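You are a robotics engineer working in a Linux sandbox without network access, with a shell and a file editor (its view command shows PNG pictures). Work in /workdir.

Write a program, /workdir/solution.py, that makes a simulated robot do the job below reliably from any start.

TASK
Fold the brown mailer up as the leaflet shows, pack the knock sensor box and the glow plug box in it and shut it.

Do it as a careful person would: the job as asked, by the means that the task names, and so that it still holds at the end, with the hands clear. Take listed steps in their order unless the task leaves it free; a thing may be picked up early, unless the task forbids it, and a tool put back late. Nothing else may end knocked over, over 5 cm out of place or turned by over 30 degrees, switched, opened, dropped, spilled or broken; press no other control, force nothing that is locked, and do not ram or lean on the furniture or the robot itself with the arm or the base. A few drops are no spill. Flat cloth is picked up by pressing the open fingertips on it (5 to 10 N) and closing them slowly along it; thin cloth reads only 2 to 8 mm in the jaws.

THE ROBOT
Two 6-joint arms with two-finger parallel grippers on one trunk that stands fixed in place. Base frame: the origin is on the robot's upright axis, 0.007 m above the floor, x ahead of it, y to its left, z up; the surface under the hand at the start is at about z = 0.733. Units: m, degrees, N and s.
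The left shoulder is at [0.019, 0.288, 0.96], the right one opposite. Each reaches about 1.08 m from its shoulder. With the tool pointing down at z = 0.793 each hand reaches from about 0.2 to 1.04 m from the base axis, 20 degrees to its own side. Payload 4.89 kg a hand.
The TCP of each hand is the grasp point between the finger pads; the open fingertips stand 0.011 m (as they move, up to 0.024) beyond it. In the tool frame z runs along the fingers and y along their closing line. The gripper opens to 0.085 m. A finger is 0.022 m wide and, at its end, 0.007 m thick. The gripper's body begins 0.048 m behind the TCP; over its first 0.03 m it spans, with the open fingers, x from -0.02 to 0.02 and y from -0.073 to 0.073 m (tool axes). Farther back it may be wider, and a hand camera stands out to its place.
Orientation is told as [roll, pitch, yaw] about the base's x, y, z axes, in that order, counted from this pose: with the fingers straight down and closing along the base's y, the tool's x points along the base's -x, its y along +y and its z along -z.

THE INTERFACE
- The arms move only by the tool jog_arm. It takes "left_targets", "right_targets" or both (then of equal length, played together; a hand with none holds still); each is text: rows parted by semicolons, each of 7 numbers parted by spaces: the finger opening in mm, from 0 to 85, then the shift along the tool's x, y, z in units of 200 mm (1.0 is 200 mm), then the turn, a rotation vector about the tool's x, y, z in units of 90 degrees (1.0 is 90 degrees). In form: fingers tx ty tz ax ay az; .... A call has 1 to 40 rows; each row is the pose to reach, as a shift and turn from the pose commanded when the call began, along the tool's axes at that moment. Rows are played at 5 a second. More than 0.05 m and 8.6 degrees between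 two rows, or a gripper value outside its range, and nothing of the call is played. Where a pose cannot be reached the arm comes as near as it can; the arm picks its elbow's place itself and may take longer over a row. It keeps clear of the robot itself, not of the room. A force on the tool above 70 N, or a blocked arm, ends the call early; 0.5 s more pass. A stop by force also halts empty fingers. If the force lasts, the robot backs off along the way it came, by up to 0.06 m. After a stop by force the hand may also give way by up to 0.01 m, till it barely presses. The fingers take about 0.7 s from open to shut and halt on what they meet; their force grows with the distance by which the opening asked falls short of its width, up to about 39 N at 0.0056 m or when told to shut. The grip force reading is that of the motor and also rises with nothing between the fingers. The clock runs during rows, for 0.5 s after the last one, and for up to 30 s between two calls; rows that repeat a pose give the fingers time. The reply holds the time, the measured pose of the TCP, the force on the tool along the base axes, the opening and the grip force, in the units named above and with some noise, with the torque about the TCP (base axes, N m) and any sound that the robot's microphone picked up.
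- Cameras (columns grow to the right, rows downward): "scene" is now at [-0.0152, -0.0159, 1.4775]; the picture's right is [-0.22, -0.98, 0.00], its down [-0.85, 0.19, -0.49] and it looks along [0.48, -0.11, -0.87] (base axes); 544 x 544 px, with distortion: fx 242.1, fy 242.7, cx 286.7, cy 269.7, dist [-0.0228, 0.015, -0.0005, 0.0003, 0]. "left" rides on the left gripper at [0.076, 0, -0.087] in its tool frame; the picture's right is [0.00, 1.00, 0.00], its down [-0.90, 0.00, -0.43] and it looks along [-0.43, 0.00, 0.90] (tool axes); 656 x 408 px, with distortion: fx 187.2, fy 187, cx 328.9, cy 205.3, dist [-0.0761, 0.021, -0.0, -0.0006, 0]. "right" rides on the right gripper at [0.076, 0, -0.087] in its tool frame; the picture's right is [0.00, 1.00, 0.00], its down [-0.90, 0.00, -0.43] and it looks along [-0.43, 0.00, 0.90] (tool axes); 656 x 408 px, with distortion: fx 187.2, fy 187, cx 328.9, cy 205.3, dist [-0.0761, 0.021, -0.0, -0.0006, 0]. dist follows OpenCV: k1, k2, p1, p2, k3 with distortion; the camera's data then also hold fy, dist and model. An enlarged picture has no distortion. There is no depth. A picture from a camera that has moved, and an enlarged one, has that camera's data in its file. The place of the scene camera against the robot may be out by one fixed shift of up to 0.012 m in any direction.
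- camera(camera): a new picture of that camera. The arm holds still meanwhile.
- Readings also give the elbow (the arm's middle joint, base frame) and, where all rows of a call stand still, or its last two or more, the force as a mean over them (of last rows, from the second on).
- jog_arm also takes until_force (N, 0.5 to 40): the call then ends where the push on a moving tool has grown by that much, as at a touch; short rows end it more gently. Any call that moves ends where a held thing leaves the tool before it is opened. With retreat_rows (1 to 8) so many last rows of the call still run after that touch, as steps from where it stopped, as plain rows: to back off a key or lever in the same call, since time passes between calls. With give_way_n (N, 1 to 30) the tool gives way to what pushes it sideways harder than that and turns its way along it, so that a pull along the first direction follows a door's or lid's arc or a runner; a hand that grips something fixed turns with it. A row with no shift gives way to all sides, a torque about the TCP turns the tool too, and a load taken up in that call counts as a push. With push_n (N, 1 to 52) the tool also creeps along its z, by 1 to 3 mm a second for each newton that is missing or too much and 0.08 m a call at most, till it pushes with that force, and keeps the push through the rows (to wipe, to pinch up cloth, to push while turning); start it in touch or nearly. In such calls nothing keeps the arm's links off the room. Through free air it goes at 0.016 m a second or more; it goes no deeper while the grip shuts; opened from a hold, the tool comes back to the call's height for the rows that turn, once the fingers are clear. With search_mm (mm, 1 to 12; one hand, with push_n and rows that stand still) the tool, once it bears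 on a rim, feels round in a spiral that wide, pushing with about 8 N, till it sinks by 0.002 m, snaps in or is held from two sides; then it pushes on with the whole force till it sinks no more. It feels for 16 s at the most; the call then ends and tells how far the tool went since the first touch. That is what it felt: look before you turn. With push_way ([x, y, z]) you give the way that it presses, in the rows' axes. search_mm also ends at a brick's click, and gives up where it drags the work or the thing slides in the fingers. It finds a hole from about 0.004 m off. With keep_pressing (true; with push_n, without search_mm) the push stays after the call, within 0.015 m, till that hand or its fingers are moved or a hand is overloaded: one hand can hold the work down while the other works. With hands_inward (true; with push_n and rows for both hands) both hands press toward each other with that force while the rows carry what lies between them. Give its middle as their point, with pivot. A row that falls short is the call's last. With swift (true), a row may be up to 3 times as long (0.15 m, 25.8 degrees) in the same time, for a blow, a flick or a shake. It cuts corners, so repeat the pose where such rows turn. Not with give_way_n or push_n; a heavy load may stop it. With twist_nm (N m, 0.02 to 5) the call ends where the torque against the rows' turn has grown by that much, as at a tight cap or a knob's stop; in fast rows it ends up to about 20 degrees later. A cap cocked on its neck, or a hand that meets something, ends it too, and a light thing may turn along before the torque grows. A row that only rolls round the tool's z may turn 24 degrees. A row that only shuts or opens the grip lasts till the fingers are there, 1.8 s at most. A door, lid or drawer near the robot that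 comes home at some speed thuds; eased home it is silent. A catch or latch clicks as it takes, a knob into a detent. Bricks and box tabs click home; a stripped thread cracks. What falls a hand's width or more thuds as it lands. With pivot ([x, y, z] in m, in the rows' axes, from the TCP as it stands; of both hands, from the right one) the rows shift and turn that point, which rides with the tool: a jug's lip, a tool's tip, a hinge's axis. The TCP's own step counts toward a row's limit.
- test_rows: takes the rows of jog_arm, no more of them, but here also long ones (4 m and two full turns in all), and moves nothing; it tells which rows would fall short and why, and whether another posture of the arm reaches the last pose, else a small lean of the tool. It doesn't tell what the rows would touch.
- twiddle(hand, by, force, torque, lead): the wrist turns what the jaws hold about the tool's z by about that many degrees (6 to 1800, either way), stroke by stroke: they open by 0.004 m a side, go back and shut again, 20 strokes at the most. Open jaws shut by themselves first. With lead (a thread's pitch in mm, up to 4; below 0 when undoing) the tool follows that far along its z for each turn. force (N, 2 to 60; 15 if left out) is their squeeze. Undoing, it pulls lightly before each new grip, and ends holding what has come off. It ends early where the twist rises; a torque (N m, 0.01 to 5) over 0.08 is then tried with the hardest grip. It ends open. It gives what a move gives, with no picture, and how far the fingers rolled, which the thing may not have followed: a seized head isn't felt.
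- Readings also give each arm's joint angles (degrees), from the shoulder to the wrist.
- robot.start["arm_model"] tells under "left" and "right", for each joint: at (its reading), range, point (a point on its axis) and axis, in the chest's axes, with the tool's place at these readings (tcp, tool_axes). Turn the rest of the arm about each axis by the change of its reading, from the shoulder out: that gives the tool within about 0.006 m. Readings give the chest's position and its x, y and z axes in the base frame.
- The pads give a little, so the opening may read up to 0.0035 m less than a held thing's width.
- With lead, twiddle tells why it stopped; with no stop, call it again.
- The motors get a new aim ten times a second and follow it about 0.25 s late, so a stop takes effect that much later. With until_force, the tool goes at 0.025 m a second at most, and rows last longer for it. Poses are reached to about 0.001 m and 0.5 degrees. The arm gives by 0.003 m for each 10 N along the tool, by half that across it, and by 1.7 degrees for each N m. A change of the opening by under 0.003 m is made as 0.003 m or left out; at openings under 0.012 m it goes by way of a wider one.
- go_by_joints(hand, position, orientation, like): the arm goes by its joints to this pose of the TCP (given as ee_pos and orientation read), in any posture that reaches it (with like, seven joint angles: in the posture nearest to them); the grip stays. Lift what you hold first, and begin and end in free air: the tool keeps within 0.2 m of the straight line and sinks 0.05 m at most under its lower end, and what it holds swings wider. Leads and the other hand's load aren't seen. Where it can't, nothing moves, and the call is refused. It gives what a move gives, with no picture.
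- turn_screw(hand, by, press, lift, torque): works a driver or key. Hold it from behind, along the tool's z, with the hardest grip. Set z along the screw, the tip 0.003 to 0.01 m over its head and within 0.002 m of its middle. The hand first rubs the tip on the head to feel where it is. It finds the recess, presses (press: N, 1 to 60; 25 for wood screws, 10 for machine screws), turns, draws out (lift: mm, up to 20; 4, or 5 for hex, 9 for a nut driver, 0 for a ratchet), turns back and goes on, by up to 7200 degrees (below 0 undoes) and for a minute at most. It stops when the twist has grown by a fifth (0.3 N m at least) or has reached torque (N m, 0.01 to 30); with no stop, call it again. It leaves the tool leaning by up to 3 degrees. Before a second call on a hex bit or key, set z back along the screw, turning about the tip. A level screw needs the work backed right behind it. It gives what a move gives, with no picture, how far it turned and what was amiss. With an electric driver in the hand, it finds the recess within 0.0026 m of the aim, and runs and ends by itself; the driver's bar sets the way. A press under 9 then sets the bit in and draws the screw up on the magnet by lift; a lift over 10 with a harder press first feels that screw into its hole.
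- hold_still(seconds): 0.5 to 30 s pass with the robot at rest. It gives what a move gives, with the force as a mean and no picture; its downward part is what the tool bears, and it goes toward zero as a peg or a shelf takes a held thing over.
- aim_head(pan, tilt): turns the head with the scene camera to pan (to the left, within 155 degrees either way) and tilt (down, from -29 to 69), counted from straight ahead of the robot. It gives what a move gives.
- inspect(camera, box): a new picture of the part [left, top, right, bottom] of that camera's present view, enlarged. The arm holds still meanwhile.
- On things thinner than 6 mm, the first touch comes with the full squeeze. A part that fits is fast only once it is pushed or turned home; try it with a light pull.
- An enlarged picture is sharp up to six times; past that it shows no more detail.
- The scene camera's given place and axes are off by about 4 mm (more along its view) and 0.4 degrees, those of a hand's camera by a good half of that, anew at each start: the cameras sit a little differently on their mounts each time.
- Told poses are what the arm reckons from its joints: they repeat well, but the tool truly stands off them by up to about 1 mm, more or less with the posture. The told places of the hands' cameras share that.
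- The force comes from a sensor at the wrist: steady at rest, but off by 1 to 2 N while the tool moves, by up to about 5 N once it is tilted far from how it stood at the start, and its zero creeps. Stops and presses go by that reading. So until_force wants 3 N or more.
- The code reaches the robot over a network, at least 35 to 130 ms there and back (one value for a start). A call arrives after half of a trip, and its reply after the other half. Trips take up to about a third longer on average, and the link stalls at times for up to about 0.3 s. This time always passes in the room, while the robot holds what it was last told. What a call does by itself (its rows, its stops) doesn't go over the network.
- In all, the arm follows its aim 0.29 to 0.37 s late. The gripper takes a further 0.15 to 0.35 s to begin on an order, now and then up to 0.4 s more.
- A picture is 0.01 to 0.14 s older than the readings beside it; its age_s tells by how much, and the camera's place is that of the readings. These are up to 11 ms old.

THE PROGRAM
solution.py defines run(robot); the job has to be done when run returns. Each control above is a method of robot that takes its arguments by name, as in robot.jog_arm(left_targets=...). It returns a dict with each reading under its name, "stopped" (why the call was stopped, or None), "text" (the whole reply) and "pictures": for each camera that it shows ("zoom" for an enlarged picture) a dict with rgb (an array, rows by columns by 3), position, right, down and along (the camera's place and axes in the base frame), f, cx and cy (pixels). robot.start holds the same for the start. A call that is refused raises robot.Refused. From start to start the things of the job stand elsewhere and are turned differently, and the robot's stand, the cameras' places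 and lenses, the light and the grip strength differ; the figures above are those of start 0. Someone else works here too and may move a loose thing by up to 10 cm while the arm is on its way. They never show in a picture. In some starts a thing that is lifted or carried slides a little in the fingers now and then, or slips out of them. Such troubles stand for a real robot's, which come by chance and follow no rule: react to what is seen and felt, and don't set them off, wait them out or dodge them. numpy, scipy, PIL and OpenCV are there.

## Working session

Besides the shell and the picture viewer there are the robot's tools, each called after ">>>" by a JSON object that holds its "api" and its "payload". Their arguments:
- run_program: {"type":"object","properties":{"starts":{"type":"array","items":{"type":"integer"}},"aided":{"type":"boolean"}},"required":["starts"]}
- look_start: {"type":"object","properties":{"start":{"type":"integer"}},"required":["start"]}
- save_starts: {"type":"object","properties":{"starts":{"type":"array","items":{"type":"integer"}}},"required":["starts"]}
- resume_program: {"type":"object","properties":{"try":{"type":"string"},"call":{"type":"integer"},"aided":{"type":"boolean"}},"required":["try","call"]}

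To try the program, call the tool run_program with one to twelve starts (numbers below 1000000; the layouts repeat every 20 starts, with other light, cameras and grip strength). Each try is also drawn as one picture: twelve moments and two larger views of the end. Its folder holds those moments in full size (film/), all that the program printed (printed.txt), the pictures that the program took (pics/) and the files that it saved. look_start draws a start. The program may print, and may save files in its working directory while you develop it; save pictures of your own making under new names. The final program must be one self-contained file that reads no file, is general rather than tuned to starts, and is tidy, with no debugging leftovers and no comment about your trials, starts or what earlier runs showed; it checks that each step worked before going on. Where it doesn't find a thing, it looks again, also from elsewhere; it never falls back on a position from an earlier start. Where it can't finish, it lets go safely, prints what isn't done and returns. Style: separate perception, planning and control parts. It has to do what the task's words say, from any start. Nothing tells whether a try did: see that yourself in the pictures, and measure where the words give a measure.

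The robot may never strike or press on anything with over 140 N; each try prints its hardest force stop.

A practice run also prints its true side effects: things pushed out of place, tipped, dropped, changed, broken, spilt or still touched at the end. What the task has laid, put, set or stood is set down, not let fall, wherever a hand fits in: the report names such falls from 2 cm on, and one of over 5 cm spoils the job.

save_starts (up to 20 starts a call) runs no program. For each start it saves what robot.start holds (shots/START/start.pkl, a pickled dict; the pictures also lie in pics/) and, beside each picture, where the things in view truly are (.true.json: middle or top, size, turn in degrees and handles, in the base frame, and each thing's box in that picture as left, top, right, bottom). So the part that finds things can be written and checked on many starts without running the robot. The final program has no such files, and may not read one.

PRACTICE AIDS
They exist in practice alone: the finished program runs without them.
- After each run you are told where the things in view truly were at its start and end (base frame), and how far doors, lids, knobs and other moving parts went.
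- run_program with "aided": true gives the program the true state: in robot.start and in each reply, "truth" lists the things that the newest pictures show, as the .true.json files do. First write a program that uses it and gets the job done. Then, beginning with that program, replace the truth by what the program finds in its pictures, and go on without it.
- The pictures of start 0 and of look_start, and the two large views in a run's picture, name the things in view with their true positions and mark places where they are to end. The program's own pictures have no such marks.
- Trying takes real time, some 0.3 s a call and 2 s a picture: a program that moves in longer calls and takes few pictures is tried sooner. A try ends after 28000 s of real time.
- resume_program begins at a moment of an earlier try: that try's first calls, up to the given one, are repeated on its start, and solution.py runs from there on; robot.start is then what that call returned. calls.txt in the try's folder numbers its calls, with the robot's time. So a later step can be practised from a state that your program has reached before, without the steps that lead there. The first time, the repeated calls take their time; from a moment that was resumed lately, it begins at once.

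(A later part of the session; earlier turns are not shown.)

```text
truly, parts that move: brown mailer left inner wall turns from 90 (shut) to 0 (open) degrees: 0 at the start, 0 to 134.9 on the way, 89.1 at the end; brown mailer left wall top turns from 90 (shut) to 0 (open) degrees: 0 at the start, -3.3 to 91.6 on the way, 90.2 at the end; brown mailer left outer wall turns from 90 (shut) to 0 (open) degrees: -0 at the start, -0 to 90.4 on the way, 89.6 at the end; brown mailer left back ear turns from 90 (shut) to 0 (open) degrees: 0 at the start, -78.8 to 148.3 on the way, 89.5 at the end; brown mailer left front ear turns from 90 (shut) to 0 (open) degrees: -0 at the start, -78.9 to 144.6 on the way, 89.5 at the end; brown mailer left lid wing turns from 90 (shut) to 0 (open) degrees: 0 at the start, -0.4 to 158.1 on the way, 93.1 at the end; brown mailer back wall turns from 90 (shut) to 0 (open) degrees: -0 at the start, -0 to 121.9 on the way, 91.1 at the end; brown mailer front wall turns from 90 (shut) to 0 (open) degrees: 0 at the start, 0 to 161.8 on the way, 89.3 at the end
The mailer is folded, packed and shut.

start 103: the program ran to its end; ended at 618 s after 338 calls; force stops 1, the hardest at 70 N; side effects: none; picture: runs/058_start103/film.png
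truly, at the start (base frame, m): brown mailer middle [0.533, 0.097, 0.745], turned -52.0 degrees; knock sensor box middle [0.542, -0.254, 0.752], turned -136.0 degrees; brown mailer inside top [0.536, 0.1, 0.746], turned -52.0 degrees; glow plug box middle [0.482, 0.349, 0.754], turned 38.0 degrees; brown mailer left lid wing middle [0.609, 0.284, 0.745], turned to 0.0 degrees (shut 90.0, open 0.0); brown mailer tuck flap middle [0.736, 0.256, 0.745], turned to -0.0 degrees (shut 90.0, open 0.0); brown mailer lid middle [0.67, 0.205, 0.745], turned to -0.0 degrees (shut 90.0, open 0.0); brown mailer right front ear middle [0.532, -0.043, 0.745], turned to -0.0 degrees (shut 90.0, open 0.0); brown mailer left back ear middle [0.534, 0.237, 0.745], turned to 0.0 degrees (shut 90.0, open 0.0); brown mailer right inner wall middle [0.649, -0.052, 0.745], turned to 0.0 degrees (shut 90.0, open 0.0); leaflet middle [0.926, 0.21, 0.876], turned -79.0 degrees; brown mailer right wall top middle [0.628, -0.025, 0.745], turned to 0.0 degrees (shut 90.0, open 0.0); brown mailer back wall middle [0.602, 0.152, 0.745], turned to -0.0 degrees (shut 90.0, open 0.0); brown mailer right outer wall middle [0.607, 0.003, 0.745], turned to -0.0 degrees (shut 90.0, open 0.0); caliper pad middle [0.585, -0.376, 0.791], turned -87.0 degrees; brown mailer right lid wing middle [0.733, 0.126, 0.745], turned to 0.0 degrees (shut 90.0, open 0.0)
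truly, at the end (base frame, m): brown mailer middle [0.512, 0.102, 0.745], turned -89.0 degrees; knock sensor box middle [0.439, -0.046, 0.752], turned -89.0 degrees; brown mailer inside top [0.516, 0.102, 0.746], turned -89.0 degrees; glow plug box middle [0.467, 0.39, 0.754], turned 9.0 degrees; caliper pad middle [0.585, -0.376, 0.791], turned -87.0 degrees; brown mailer left lid wing middle [0.603, 0.204, 0.85], turned to -0.4 degrees (shut 90.0, open 0.0); brown mailer left wall top middle [0.51, 0.187, 0.808], turned to 90.8 degrees (shut 90.0, open 0.0); caliper pad middle [0.649, -0.373, 0.791], turned 93.0 degrees; brown mailer left front ear middle [0.479, 0.187, 0.775], turned to 89.5 degrees (shut 90.0, open 0.0); brown mailer left outer wall middle [0.51, 0.191, 0.777], turned to 89.6 degrees (shut 90.0, open 0.0); pad holder middle [0.617, -0.375, 0.755], turned -87.0 degrees; brown mailer left inner wall middle [0.51, 0.183, 0.777], turned to 88.6 degrees (shut 90.0, open 0.0); brown mailer left back ear middle [0.542, 0.188, 0.775], turned to 89.5 degrees (shut 90.0, open 0.0); brown mailer tuck flap middle [0.637, 0.104, 0.92], turned to 42.4 degrees (shut 90.0, open 0.0); brown mailer lid middle [0.604, 0.104, 0.85], turned to -38.8 degrees (shut 90.0, open 0.0); brown mailer front wall middle [0.455, 0.101, 0.776], turned to 89.3 degrees (shut 90.0, open 0.0)
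truly, parts that move: brown mailer left lid wing turns from 90 (shut) to 0 (open) degrees: 0 at the start, -1.9 to 1 on the way, -0.4 at the end; brown mailer tuck flap turns from 90 (shut) to 0 (open) degrees: -0 at the start, -0.1 to 89.8 on the way, 42.4 at the end; brown mailer lid turns from 90 (shut) to 0 (open) degrees: -0 at the start, -76.2 to 7.5 on the way, -38.8 at the end; brown mailer right front ear turns from 90 (shut) to 0 (open) degrees: -0 at the start, -78.9 to 147 on the way, 89.5 at the end; brown mailer left back ear turns from 90 (shut) to 0 (open) degrees: 0 at the start, -78.8 to 148.8 on the way, 89.5 at the end; brown mailer right inner wall turns from 90 (shut) to 0 (open) degrees: 0 at the start, 0 to 136.2 on the way, 90.2 at the end; brown mailer right wall top turns from 90 (shut) to 0 (open) degrees: 0 at the start, -3.5 to 90.5 on the way, 89.1 at the end; brown mailer back wall turns from 90 (shut) to 0 (open) degrees: -0 at the start, -0 to 123.7 on the way, 89.3 at the end
Trying to roll the right inner wall over: stopped in row 3 (left hand): the force on the tool passed its limit at 70 N (the readings are from after the stop); the commanded pose is now the measured one.
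Trying to pack the knock sensor box: the knock sensor box slipped out.
Trying to pack the knock sensor box: the knock sensor box is not between the fingers.
Trying to pack the knock sensor box: the knock sensor box is not to be seen.
Trying to pack the knock sensor box: the knock sensor box is not to be seen.
Trying to pack the knock sensor box: the knock sensor box is not to be seen.
Stopped: 5 tries to pack the knock sensor box failed. Not done: pack the knock sensor box; pack the glow plug box; fold the right wing in; fold the left wing in; fold the tuck; shut the lid.

start 104: the program ran to its end; ended at 727 s after 364 calls; force stops 0; side effects: none; picture: runs/058_start104/film.png
truly, at the start (base frame, m): brown mailer middle [0.486, -0.109, 0.732], turned -76.0 degrees; knock sensor box middle [0.513, -0.382, 0.739], turned 170.0 degrees; brown mailer inside top [0.49, -0.108, 0.733], turned -76.0 degrees; glow plug box middle [0.542, 0.242, 0.741], turned -169.0 degrees; brown mailer left lid wing middle [0.63, 0.031, 0.732], turned to 0.0 degrees (shut 90.0, open 0.0); brown mailer left back ear middle [0.542, 0.019, 0.732], turned to 0.0 degrees (shut 90.0, open 0.0); brown mailer left inner wall middle [0.439, 0.074, 0.732], turned to 0.0 degrees (shut 90.0, open 0.0); brown mailer left wall top middle [0.447, 0.041, 0.732], turned to 0.0 degrees (shut 90.0, open 0.0); brown mailer left outer wall middle [0.456, 0.007, 0.732], turned to -0.0 degrees (shut 90.0, open 0.0); brown mailer right inner wall middle [0.533, -0.292, 0.732], turned to 0.0 degrees (shut 90.0, open 0.0); brown mailer right wall top middle [0.524, -0.259, 0.732], turned to 0.0 degrees (shut 90.0, open 0.0); caliper pad middle [0.519, -0.576, 0.778], turned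 88.0 degrees; brown mailer lid middle [0.655, -0.066, 0.732], turned to -0.0 degrees (shut 90.0, open 0.0); caliper pad middle [0.455, -0.574, 0.778], turned -92.0 degrees; brown mailer right outer wall middle [0.516, -0.225, 0.732], turned to -0.0 degrees (shut 90.0, open 0.0); brown mailer back wall middle [0.571, -0.087, 0.732], turned to -0.0 degrees (shut 90.0, open 0.0)
truly, at the end (base frame, m): brown mailer middle [0.498, -0.083, 0.732], turned -90.0 degrees; knock sensor box middle [0.513, -0.083, 0.742], turned -90.0 degrees; brown mailer inside top [0.502, -0.083, 0.733], turned -90.0 degrees; glow plug box middle [0.476, -0.082, 0.744], turned 91.0 degrees; lift table pump lever middle [0.609, 0.572, 1.007], turned to -0.0 degrees (shut 0.0, open 28.0); caliper pad middle [0.455, -0.574, 0.778], turned -92.0 degrees; caliper pad middle [0.519, -0.576, 0.778], turned 88.0 degrees; brown mailer right wall top middle [0.498, -0.168, 0.795], turned to 89.4 degrees (shut 90.0, open 0.0); pad holder middle [0.487, -0.575, 0.742], turned -92.0 degrees; brown mailer right front ear middle [0.467, -0.168, 0.762], turned to 89.5 degrees (shut 90.0, open 0.0); brown mailer right outer wall middle [0.498, -0.172, 0.764], turned to 89.6 degrees (shut 90.0, open 0.0); brown mailer right lid wing middle [0.499, -0.16, 0.769], turned to 91.4 degrees (shut 90.0, open 0.0); brown mailer right inner wall middle [0.498, -0.165, 0.764], turned to 89.9 degrees (shut 90.0, open 0.0); brown mailer right back ear middle [0.529, -0.168, 0.761], turned to 89.5 degrees (shut 90.0, open 0.0); brown mailer lid middle [0.498, -0.083, 0.793], turned to 91.3 degrees (shut 90.0, open 0.0); lift table release valve middle [0.73, 0.606, 0.825], turned to -0.0 degrees (shut 0.0, open 90.0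)
truly, parts that move: brown mailer left lid wing turns from 90 (shut) to 0 (open) degrees: 0 at the start, -0.7 to 156.2 on the way, 91.8 at the end; brown mailer left back ear turns from 90 (shut) to 0 (open) degrees: 0 at the start, -78.8 to 147.7 on the way, 89.5 at the end; brown mailer left inner wall turns from 90 (shut) to 0 (open) degrees: 0 at the start, 0 to 136.8 on the way, 89.3 at the end; brown mailer left wall top turns from 90 (shut) to 0 (open) degrees: 0 at the start, -3.3 to 91.3 on the way, 90 at the end; brown mailer left outer wall turns from 90 (shut) to 0 (open) degrees: -0 at the start, -0 to 90.4 on the way, 89.6 at the end; brown mailer right inner wall turns from 90 (shut) to 0 (open) degrees: 0 at the start, 0 to 135.5 on the way, 89.9 at the end; brown mailer right wall top turns from 90 (shut) to 0 (open) degrees: 0 at the start, -3.5 to 90.9 on the way, 89.4 at the end; brown mailer lid turns from 90 (shut) to 0 (open) degrees: -0 at the start, -77 to 91.3 on the way, 91.3 at the end
The mailer is folded, packed and shut.

start 105: the program ran to its end; ended at 799 s after 394 calls; force stops 0; side effects: none; picture: runs/058_start105/film.png
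truly, at the start (base frame, m): brown mailer middle [0.481, -0.026, 0.736], turned -155.0 degrees; knock sensor box middle [0.373, -0.275, 0.743], turned 6.0 degrees; brown mailer inside top [0.482, -0.03, 0.737], turned -155.0 degrees; glow plug box middle [0.483, 0.246, 0.745], turned 129.0 degrees; brown mailer tuck flap middle [0.588, -0.26, 0.736], turned to -0.0 degrees (shut 90.0, open 0.0); brown mailer lid middle [0.553, -0.185, 0.736], turned to -0.0 degrees (shut 90.0, open 0.0); leaflet middle [0.834, -0.48, 0.867], turned -90.0 degrees; brown mailer left lid wing middle [0.645, -0.144, 0.736], turned to 0.0 degrees (shut 90.0, open 0.0); caliper pad middle [0.508, -0.511, 0.782], turned 90.0 degrees; brown mailer right lid wing middle [0.462, -0.227, 0.736], turned to 0.0 degrees (shut 90.0, open 0.0); brown mailer left inner wall middle [0.653, 0.052, 0.736], turned to 0.0 degrees (shut 90.0, open 0.0); brown mailer left front ear middle [0.545, 0.098, 0.736], turned to -0.0 degrees (shut 90.0, open 0.0); leaflet middle [0.847, -0.007, 0.867], turned -89.0 degrees; brown mailer left wall top middle [0.622, 0.038, 0.736], turned to 0.0 degrees (shut 90.0, open 0.0); pad holder middle [0.476, -0.511, 0.746], turned -90.0 degrees; brown mailer back wall middle [0.517, -0.106, 0.736], turned to -0.0 degrees (shut 90.0, open 0.0)
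truly, at the end (base frame, m): brown mailer middle [0.489, -0.041, 0.736], turned -90.0 degrees; brown mailer inside top [0.493, -0.041, 0.737], turned -90.0 degrees; glow plug box middle [0.465, -0.041, 0.748], turned 89.0 degrees; lift table pump lever middle [0.557, 0.639, 1.01], turned to -0.0 degrees (shut 0.0, open 28.0); caliper pad middle [0.444, -0.512, 0.782], turned -90.0 degrees; caliper pad middle [0.508, -0.511, 0.782], turned 90.0 degrees; pad holder middle [0.476, -0.511, 0.746], turned -90.0 degrees; brown mailer right wall top middle [0.488, -0.126, 0.799], turned to 89.7 degrees (shut 90.0, open 0.0); brown mailer right front ear middle [0.456, -0.126, 0.766], turned to 89.5 degrees (shut 90.0, open 0.0); brown mailer right outer wall middle [0.488, -0.13, 0.767], turned to 89.6 degrees (shut 90.0, open 0.0); brown mailer right lid wing middle [0.489, -0.117, 0.774], turned to 92.9 degrees (shut 90.0, open 0.0); brown mailer right inner wall middle [0.488, -0.122, 0.768], turned to 89.6 degrees (shut 90.0, open 0.0); brown mailer right back ear middle [0.519, -0.126, 0.765], turned to 89.5 degrees (shut 90.0, open 0.0); lift table release valve middle [0.677, 0.677, 0.829], turned to -0.0 degrees (shut 0.0, open 90.0)
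truly, parts that move: brown mailer tuck flap turns from 90 (shut) to 0 (open) degrees: -0 at the start, -0.1 to 105.6 on the way, 88.8 at the end; brown mailer lid turns from 90 (shut) to 0 (open) degrees: -0 at the start, -76.2 to 90.8 on the way, 90.8 at the end; brown mailer left lid wing turns from 90 (shut) to 0 (open) degrees: 0 at the start, -0.8 to 160.4 on the way, 94.4 at the end; brown mailer right lid wing turns from 90 (shut) to 0 (open) degrees: 0 at the start, -0.8 to 158 on the way, 92.9 at the end; brown mailer left inner wall turns from 90 (shut) to 0 (open) degrees: 0 at the start, 0 to 136.1 on the way, 89.3 at the end; brown mailer left front ear turns from 90 (shut) to 0 (open) degrees: -0 at the start, -78.9 to 148.2 on the way, 89.5 at the end; brown mailer left wall top turns from 90 (shut) to 0 (open) degrees: 0 at the start, -3 to 91.4 on the way, 90.1 at the end; brown mailer back wall turns from 90 (shut) to 0 (open) degrees: -0 at the start, -0 to 123.4 on the way, 91.1 at the end
Trying to lay the blank square: the knock sensor box is not between the fingers.
The mailer is folded, packed and shut.

start 106: the program ran to its end; ended at 733 s after 350 calls; force stops 0; side effects: none; picture: runs/058_start106/film.png
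truly, at the start (base frame, m): brown mailer middle [0.53, -0.1, 0.737], turned -87.0 degrees; knock sensor box middle [0.659, -0.297, 0.745], turned 53.0 degrees; brown mailer inside top [0.534, -0.099, 0.739], turned -87.0 degrees; glow plug box middle [0.696, 0.119, 0.746], turned 123.0 degrees; caliper pad middle [0.636, -0.546, 0.783], turned 91.0 degrees; caliper pad middle [0.572, -0.547, 0.783], turned -89.0 degrees; pad holder middle [0.604, -0.546, 0.748], turned -89.0 degrees; brown mailer left inner wall middle [0.52, 0.089, 0.737], turned to 0.0 degrees (shut 90.0, open 0.0); brown mailer right inner wall middle [0.54, -0.288, 0.737], turned to 0.0 degrees (shut 90.0, open 0.0); brown mailer left wall top middle [0.522, 0.055, 0.737], turned to 0.0 degrees (shut 90.0, open 0.0); brown mailer left outer wall middle [0.524, 0.02, 0.737], turned to -0.0 degrees (shut 90.0, open 0.0); brown mailer left back ear middle [0.611, 0.015, 0.737], turned to 0.0 degrees (shut 90.0, open 0.0); brown mailer right wall top middle [0.538, -0.254, 0.737], turned to 0.0 degrees (shut 90.0, open 0.0); brown mailer left front ear middle [0.438, 0.006, 0.737], turned to -0.0 degrees (shut 90.0, open 0.0); brown mailer right back ear middle [0.622, -0.205, 0.737], turned to 0.0 degrees (shut 90.0, open 0.0); brown mailer right outer wall middle [0.536, -0.219, 0.737], turned to -0.0 degrees (shut 90.0, open 0.0)
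truly, at the end (base frame, m): brown mailer middle [0.505, -0.064, 0.737], turned -90.0 degrees; knock sensor box middle [0.521, -0.064, 0.748], turned 90.0 degrees; brown mailer inside top [0.509, -0.064, 0.739], turned -90.0 degrees; glow plug box middle [0.482, -0.063, 0.749], turned 90.0 degrees; lift table pump lever middle [0.666, 0.605, 1.012], turned to -0.0 degrees (shut 0.0, open 28.0); caliper pad middle [0.572, -0.547, 0.783], turned -89.0 degrees; brown mailer right wall top middle [0.505, -0.149, 0.8], turned to 90.5 degrees (shut 90.0, open 0.0); caliper pad middle [0.636, -0.546, 0.783], turned 91.0 degrees; brown mailer right front ear middle [0.473, -0.149, 0.768], turned to 89.5 degrees (shut 90.0, open 0.0); pad holder middle [0.604, -0.546, 0.748], turned -89.0 degrees; brown mailer right outer wall middle [0.505, -0.152, 0.769], turned to 89.6 degrees (shut 90.0, open 0.0); brown mailer right lid wing middle [0.506, -0.14, 0.775], turned to 92.1 degrees (shut 90.0, open 0.0); brown mailer right inner wall middle [0.505, -0.145, 0.769], turned to 88.9 degrees (shut 90.0, open 0.0); brown mailer right back ear middle [0.536, -0.149, 0.767], turned to 89.5 degrees (shut 90.0, open 0.0); brown mailer lid middle [0.505, -0.064, 0.798], turned to 91.2 degrees (shut 90.0, open 0.0)
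truly, parts that move: brown mailer left inner wall turns from 90 (shut) to 0 (open) degrees: 0 at the start, 0 to 138 on the way, 88.6 at the end; brown mailer right inner wall turns from 90 (shut) to 0 (open) degrees: 0 at the start, 0 to 137.4 on the way, 88.9 at the end; brown mailer left wall top turns from 90 (shut) to 0 (open) degrees: 0 at the start, -3.3 to 92.1 on the way, 90.8 at the end; brown mailer left outer wall turns from 90 (shut) to 0 (open) degrees: -0 at the start, -0 to 90.4 on the way, 89.6 at the end; brown mailer left back ear turns from 90 (shut) to 0 (open) degrees: 0 at the start, -78.8 to 149.9 on the way, 89.5 at the end; brown mailer right wall top turns from 90 (shut) to 0 (open) degrees: 0 at the start, -3.3 to 91.8 on the way, 90.5 at the end; brown mailer left front ear turns from 90 (shut) to 0 (open) degrees: -0 at the start, -78.9 to 146.9 on the way, 89.5 at the end; brown mailer right back ear turns from 90 (shut) to 0 (open) degrees: 0 at the start, -78.8 to 148.6 on the way, 89.5 at the end
The mailer is folded, packed and shut.

start 107: the program ran to its end; ended at 829 s after 395 calls; force stops 0; side effects: none; picture: runs/058_start107/film.png
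truly, at the start (base frame, m): brown mailer middle [0.728, 0.071, 0.748], turned -37.0 degrees; knock sensor box middle [0.793, -0.299, 0.755], turned -10.0 degrees; brown mailer inside top [0.731, 0.074, 0.749], turned -37.0 degrees; glow plug box middle [0.61, 0.31, 0.757], turned -40.0 degrees; brown mailer right front ear middle [0.764, -0.064, 0.748], turned to -0.0 degrees (shut 90.0, open 0.0); brown mailer left inner wall middle [0.577, 0.185, 0.748], turned to 0.0 degrees (shut 90.0, open 0.0); brown mailer left wall top middle [0.604, 0.164, 0.748], turned to 0.0 degrees (shut 90.0, open 0.0); brown mailer left back ear middle [0.692, 0.207, 0.748], turned to 0.0 degrees (shut 90.0, open 0.0); brown mailer left outer wall middle [0.632, 0.143, 0.748], turned to -0.0 degrees (shut 90.0, open 0.0); brown mailer front wall middle [0.676, 0.001, 0.748], turned to 0.0 degrees (shut 90.0, open 0.0); brown mailer left lid wing middle [0.753, 0.271, 0.748], turned to 0.0 degrees (shut 90.0, open 0.0); caliper pad middle [0.785, -0.444, 0.794], turned -83.0 degrees; brown mailer right wall top middle [0.852, -0.022, 0.748], turned to 0.0 degrees (shut 90.0, open 0.0); brown mailer right outer wall middle [0.824, -0.001, 0.748], turned to -0.0 degrees (shut 90.0, open 0.0); caliper pad middle [0.849, -0.436, 0.794], turned 97.0 degrees; brown mailer left front ear middle [0.588, 0.068, 0.748], turned to -0.0 degrees (shut 90.0, open 0.0)
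truly, at the end (base frame, m): brown mailer middle [0.643, 0.043, 0.748], turned -90.0 degrees; knock sensor box middle [0.657, 0.034, 0.758], turned 89.0 degrees; brown mailer inside top [0.647, 0.043, 0.749], turned -90.0 degrees; glow plug box middle [0.62, 0.041, 0.76], turned -91.0 degrees; brown mailer left wall top middle [0.643, 0.128, 0.811], turned to 90.0 degrees (shut 90.0, open 0.0); brown mailer left front ear middle [0.612, 0.128, 0.778], turned to 89.5 degrees (shut 90.0, open 0.0)
truly, parts that move: brown mailer right front ear turns from 90 (shut) to 0 (open) degrees: -0 at the start, -78.9 to 145.9 on the way, 89.5 at the end; brown mailer left inner wall turns from 90 (shut) to 0 (open) degrees: 0 at the start, 0 to 135.8 on the way, 89.3 at the end; brown mailer left wall top turns from 90 (shut) to 0 (open) degrees: 0 at the start, -3.3 to 91.5 on the way, 90 at the end; brown mailer left back ear turns from 90 (shut) to 0 (open) degrees: 0 at the start, -78.8 to 149.5 on the way, 89.5 at the end; brown mailer left outer wall turns from 90 (shut) to 0 (open) degrees: -0 at the start, -0 to 90.4 on the way, 89.6 at the end; brown mailer front wall turns from 90 (shut) to 0 (open) degrees: 0 at the start, -1.3 to 161.7 on the way, 89.2 at the end; brown mailer left lid wing turns from 90 (shut) to 0 (open) degrees: 0 at the start, -1.4 to 159.2 on the way, 94.1 at the end; brown mailer right wall top turns from 90 (shut) to 0 (open) degrees: 0 at the start, -3.4 to 91.3 on the way, 90.1 at the end
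Trying to lay the blank square: the glow plug box slipped out.
The mailer is folded, packed and shut.

start 108: the program ran to its end; ended at 746 s after 381 calls; force stops 0; side effects: none; picture: runs/058_start108/film.png
truly, at the start (base frame, m): brown mailer middle [0.509, -0.02, 0.751], turned -66.0 degrees; knock sensor box middle [0.393, -0.31, 0.758], turned 142.0 degrees; brown mailer inside top [0.513, -0.019, 0.752], turned -66.0 degrees; glow plug box middle [0.465, 0.264, 0.76], turned -14.0 degrees; brown mailer right inner wall middle [0.586, -0.193, 0.751], turned to 0.0 degrees (shut 90.0, open 0.0); brown mailer right wall top middle [0.572, -0.162, 0.751], turned to 0.0 degrees (shut 90.0, open 0.0); brown mailer right outer wall middle [0.558, -0.13, 0.751], turned to -0.0 degrees (shut 90.0, open 0.0); brown mailer right front ear middle [0.475, -0.156, 0.751], turned to -0.0 degrees (shut 90.0, open 0.0); brown mailer left back ear middle [0.544, 0.115, 0.751], turned to 0.0 degrees (shut 90.0, open 0.0); brown mailer left inner wall middle [0.432, 0.153, 0.751], turned to -0.0 degrees (shut 90.0, open 0.0); brown mailer left wall top middle [0.446, 0.121, 0.751], turned to -0.0 degrees (shut 90.0, open 0.0); brown mailer left lid wing middle [0.628, 0.142, 0.751], turned to 0.0 degrees (shut 90.0, open 0.0); brown mailer left outer wall middle [0.46, 0.089, 0.751], turned to -0.0 degrees (shut 90.0, open 0.0); brown mailer right back ear middle [0.633, -0.085, 0.751], turned to 0.0 degrees (shut 90.0, open 0.0); caliper pad middle [0.473, -0.543, 0.797], turned 84.0 degrees; brown mailer back wall middle [0.59, 0.016, 0.751], turned to 0.0 degrees (shut 90.0, open 0.0)
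truly, at the end (base frame, m): brown mailer middle [0.494, -0.061, 0.751], turned -91.0 degrees; knock sensor box middle [0.51, -0.059, 0.761], turned -91.0 degrees; brown mailer inside top [0.498, -0.061, 0.752], turned -91.0 degrees; glow plug box middle [0.469, -0.061, 0.763], turned -91.0 degrees; lift table pump lever middle [0.647, 0.595, 1.025], turned to -0.0 degrees (shut 0.0, open 28.0); caliper pad middle [0.409, -0.536, 0.797], turned -96.0 degrees; caliper pad middle [0.473, -0.543, 0.797], turned 84.0 degrees; pad holder middle [0.441, -0.54, 0.761], turned -96.0 degrees; brown mailer right wall top middle [0.494, -0.146, 0.814], turned to 89.9 degrees (shut 90.0, open 0.0); brown mailer right front ear middle [0.462, -0.146, 0.781], turned to 89.5 degrees (shut 90.0, open 0.0); brown mailer right outer wall middle [0.494, -0.149, 0.782], turned to 89.6 degrees (shut 90.0, open 0.0); brown mailer right lid wing middle [0.495, -0.137, 0.788], turned to 93.2 degrees (shut 90.0, open 0.0); brown mailer right inner wall middle [0.494, -0.142, 0.783], turned to 89.5 degrees (shut 90.0, open 0.0); brown mailer right back ear middle [0.524, -0.146, 0.78], turned to 89.5 degrees (shut 90.0, open 0.0); brown mailer lid middle [0.495, -0.061, 0.811], turned to 91.2 degrees (shut 90.0, open 0.0)
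truly, parts that move: brown mailer right inner wall turns from 90 (shut) to 0 (open) degrees: 0 at the start, 0 to 136.5 on the way, 89.5 at the end; brown mailer right wall top turns from 90 (shut) to 0 (open) degrees: 0 at the start, -2.9 to 91.2 on the way, 89.9 at the end; brown mailer right outer wall turns from 90 (shut) to 0 (open) degrees: -0 at the start, -0 to 90.4 on the way, 89.6 at the end; brown mailer right front ear turns from 90 (shut) to 0 (open) degrees: -0 at the start, -78.9 to 151.1 on the way, 89.5 at the end; brown mailer left back ear turns from 90 (shut) to 0 (open) degrees: 0 at the start, -78.8 to 147.9 on the way, 89.5 at the end; brown mailer left inner wall turns from 90 (shut) to 0 (open) degrees: -0 at the start, -0 to 136.3 on the way, 90.1 at the end; brown mailer left wall top turns from 90 (shut) to 0 (open) degrees: -0 at the start, -2.7 to 90.7 on the way, 89.3 at the end; brown mailer left lid wing turns from 90 (shut) to 0 (open) degrees: 0 at the start, -0.4 to 158.4 on the way, 93.1 at the end
The mailer is folded, packed and shut.

start 109: the program ran to its end; ended at 714 s after 344 calls; force stops 0; side effects: none; picture: runs/058_start109/film.png
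truly, at the start (base frame, m): brown mailer middle [0.519, 0.032, 0.74], turned -81.0 degrees; knock sensor box middle [0.517, -0.268, 0.748], turned 13.0 degrees; brown mailer inside top [0.523, 0.033, 0.742], turned -81.0 degrees; glow plug box middle [0.469, 0.327, 0.749], turned 121.0 degrees; brown mailer right back ear middle [0.621, -0.064, 0.74], turned to 0.0 degrees (shut 90.0, open 0.0); brown mailer right inner wall middle [0.547, -0.155, 0.74], turned to 0.0 degrees (shut 90.0, open 0.0); brown mailer right wall top middle [0.542, -0.121, 0.74], turned to 0.0 degrees (shut 90.0, open 0.0); brown mailer right lid wing middle [0.707, -0.041, 0.74], turned to 0.0 degrees (shut 90.0, open 0.0); brown mailer left inner wall middle [0.49, 0.219, 0.74], turned to 0.0 degrees (shut 90.0, open 0.0); brown mailer right outer wall middle [0.537, -0.087, 0.74], turned to -0.0 degrees (shut 90.0, open 0.0); brown mailer left wall top middle [0.495, 0.185, 0.74], turned to 0.0 degrees (shut 90.0, open 0.0); brown mailer left outer wall middle [0.5, 0.151, 0.74], turned to -0.0 degrees (shut 90.0, open 0.0); brown mailer left back ear middle [0.588, 0.154, 0.74], turned to 0.0 degrees (shut 90.0, open 0.0); brown mailer left front ear middle [0.416, 0.127, 0.74], turned to -0.0 degrees (shut 90.0, open 0.0); brown mailer back wall middle [0.606, 0.045, 0.74], turned to -0.0 degrees (shut 90.0, open 0.0); brown mailer lid middle [0.691, 0.058, 0.74], turned to -0.0 degrees (shut 90.0, open 0.0)
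truly, at the end (base frame, m): brown mailer middle [0.495, 0.02, 0.74], turned -88.0 degrees; knock sensor box middle [0.511, 0.019, 0.751], turned 91.0 degrees; brown mailer inside top [0.499, 0.02, 0.742], turned -88.0 degrees; glow plug box middle [0.472, 0.018, 0.752], turned 92.0 degrees; caliper pad middle [0.499, -0.449, 0.786], turned -92.0 degrees; caliper pad middle [0.563, -0.451, 0.786], turned 88.0 degrees; pad holder middle [0.531, -0.45, 0.751], turned -92.0 degrees; lift table pump lever middle [0.656, 0.696, 1.015], turned to -0.0 degrees (shut 0.0, open 28.0); brown mailer left wall top middle [0.492, 0.105, 0.803], turned to 89.8 degrees (shut 90.0, open 0.0); brown mailer left outer wall middle [0.492, 0.108, 0.772], turned to 89.6 degrees (shut 90.0, open 0.0); brown mailer left front ear middle [0.46, 0.104, 0.771], turned to 89.5 degrees (shut 90.0, open 0.0); brown mailer left inner wall middle [0.492, 0.101, 0.772], turned to 89.6 degrees (shut 90.0, open 0.0); brown mailer left lid wing middle [0.493, 0.095, 0.778], turned to 93.7 degrees (shut 90.0, open 0.0); brown mailer left back ear middle [0.523, 0.106, 0.77], turned to 89.5 degrees (shut 90.0, open 0.0); brown mailer right wall top middle [0.497, -0.065, 0.803], turned to 90.2 degrees (shut 90.0, open 0.0)
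truly, parts that move: brown mailer right back ear turns from 90 (shut) to 0 (open) degrees: 0 at the start, -78.8 to 148.5 on the way, 89.5 at the end; brown mailer right inner wall turns from 90 (shut) to 0 (open) degrees: 0 at the start, 0 to 135.6 on the way, 89.1 at the end; brown mailer right wall top turns from 90 (shut) to 0 (open) degrees: 0 at the start, -3.3 to 91.5 on the way, 90.2 at the end; brown mailer right lid wing turns from 90 (shut) to 0 (open) degrees: 0 at the start, -2.6 to 158.1 on the way, 93.1 at the end; brown mailer left inner wall turns from 90 (shut) to 0 (open) degrees: 0 at the start, 0 to 136.6 on the way, 89.6 at the end; brown mailer right outer wall turns from 90 (shut) to 0 (open) degrees: -0 at the start, -0 to 90.4 on the way, 89.6 at the end; brown mailer left wall top turns from 90 (shut) to 0 (open) degrees: 0 at the start, -3.3 to 91.3 on the way, 89.8 at the end; brown mailer left outer wall turns from 90 (shut) to 0 (open) degrees: -0 at the start, -0 to 90.4 on the way, 89.6 at the end
The mailer is folded, packed and shut.
```

```bash
cd /workdir && ls runs/058_start103 && cat runs/058_start103/printed.txt | tail -40 && ls runs/058_start103/pics | tail -40 && wc -l src/*.py
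```

```text
calls.txt
film
film.png
pics
printed.txt
solution.py
Trying to roll the right inner wall over: stopped in row 3 (left hand): the force on the tool passed its limit at 70 N (the readings are from after the stop); the commanded pose is now the measured one.
Trying to pack the knock sensor box: the knock sensor box slipped out.
Trying to pack the knock sensor box: the knock sensor box is not between the fingers.
Trying to pack the knock sensor box: the knock sensor box is not to be seen.
Trying to pack the knock sensor box: the knock sensor box is not to be seen.
Trying to pack the knock sensor box: the knock sensor box is not to be seen.
Stopped: 5 tries to pack the knock sensor box failed. Not done: pack the knock sensor box; pack the glow plug box; fold the right wing in; fold the left wing in; fold the tuck; shut the lid.
349_zoom.json
349_zoom.png
351_zoom.json
351_zoom.png
353_zoom.json
353_zoom.png
354_zoom.json
354_zoom.png
356_zoom.json
356_zoom.png
357_zoom.json
357_zoom.png
359_zoom.json
359_zoom.png
360_zoom.json
360_zoom.png
365_zoom.json
365_zoom.png
366_zoom.json
366_zoom.png
367_zoom.json
367_zoom.png
368_zoom.json
368_zoom.png
370_zoom.json
370_zoom.png
372_zoom.json
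372_zoom.png
373_zoom.json
373_zoom.png
375_zoom.json
375_zoom.png
376_zoom.json
376_zoom.png
378_zoom.json
378_zoom.png
379_zoom.json
379_zoom.png
383_zoom.json
383_zoom.png
  210 src/a_geometry.py
  393 src/b_perception.py
  297 src/c_planning.py
  128 src/d_arms.py
  570 src/e_job.py
 1598 total
```

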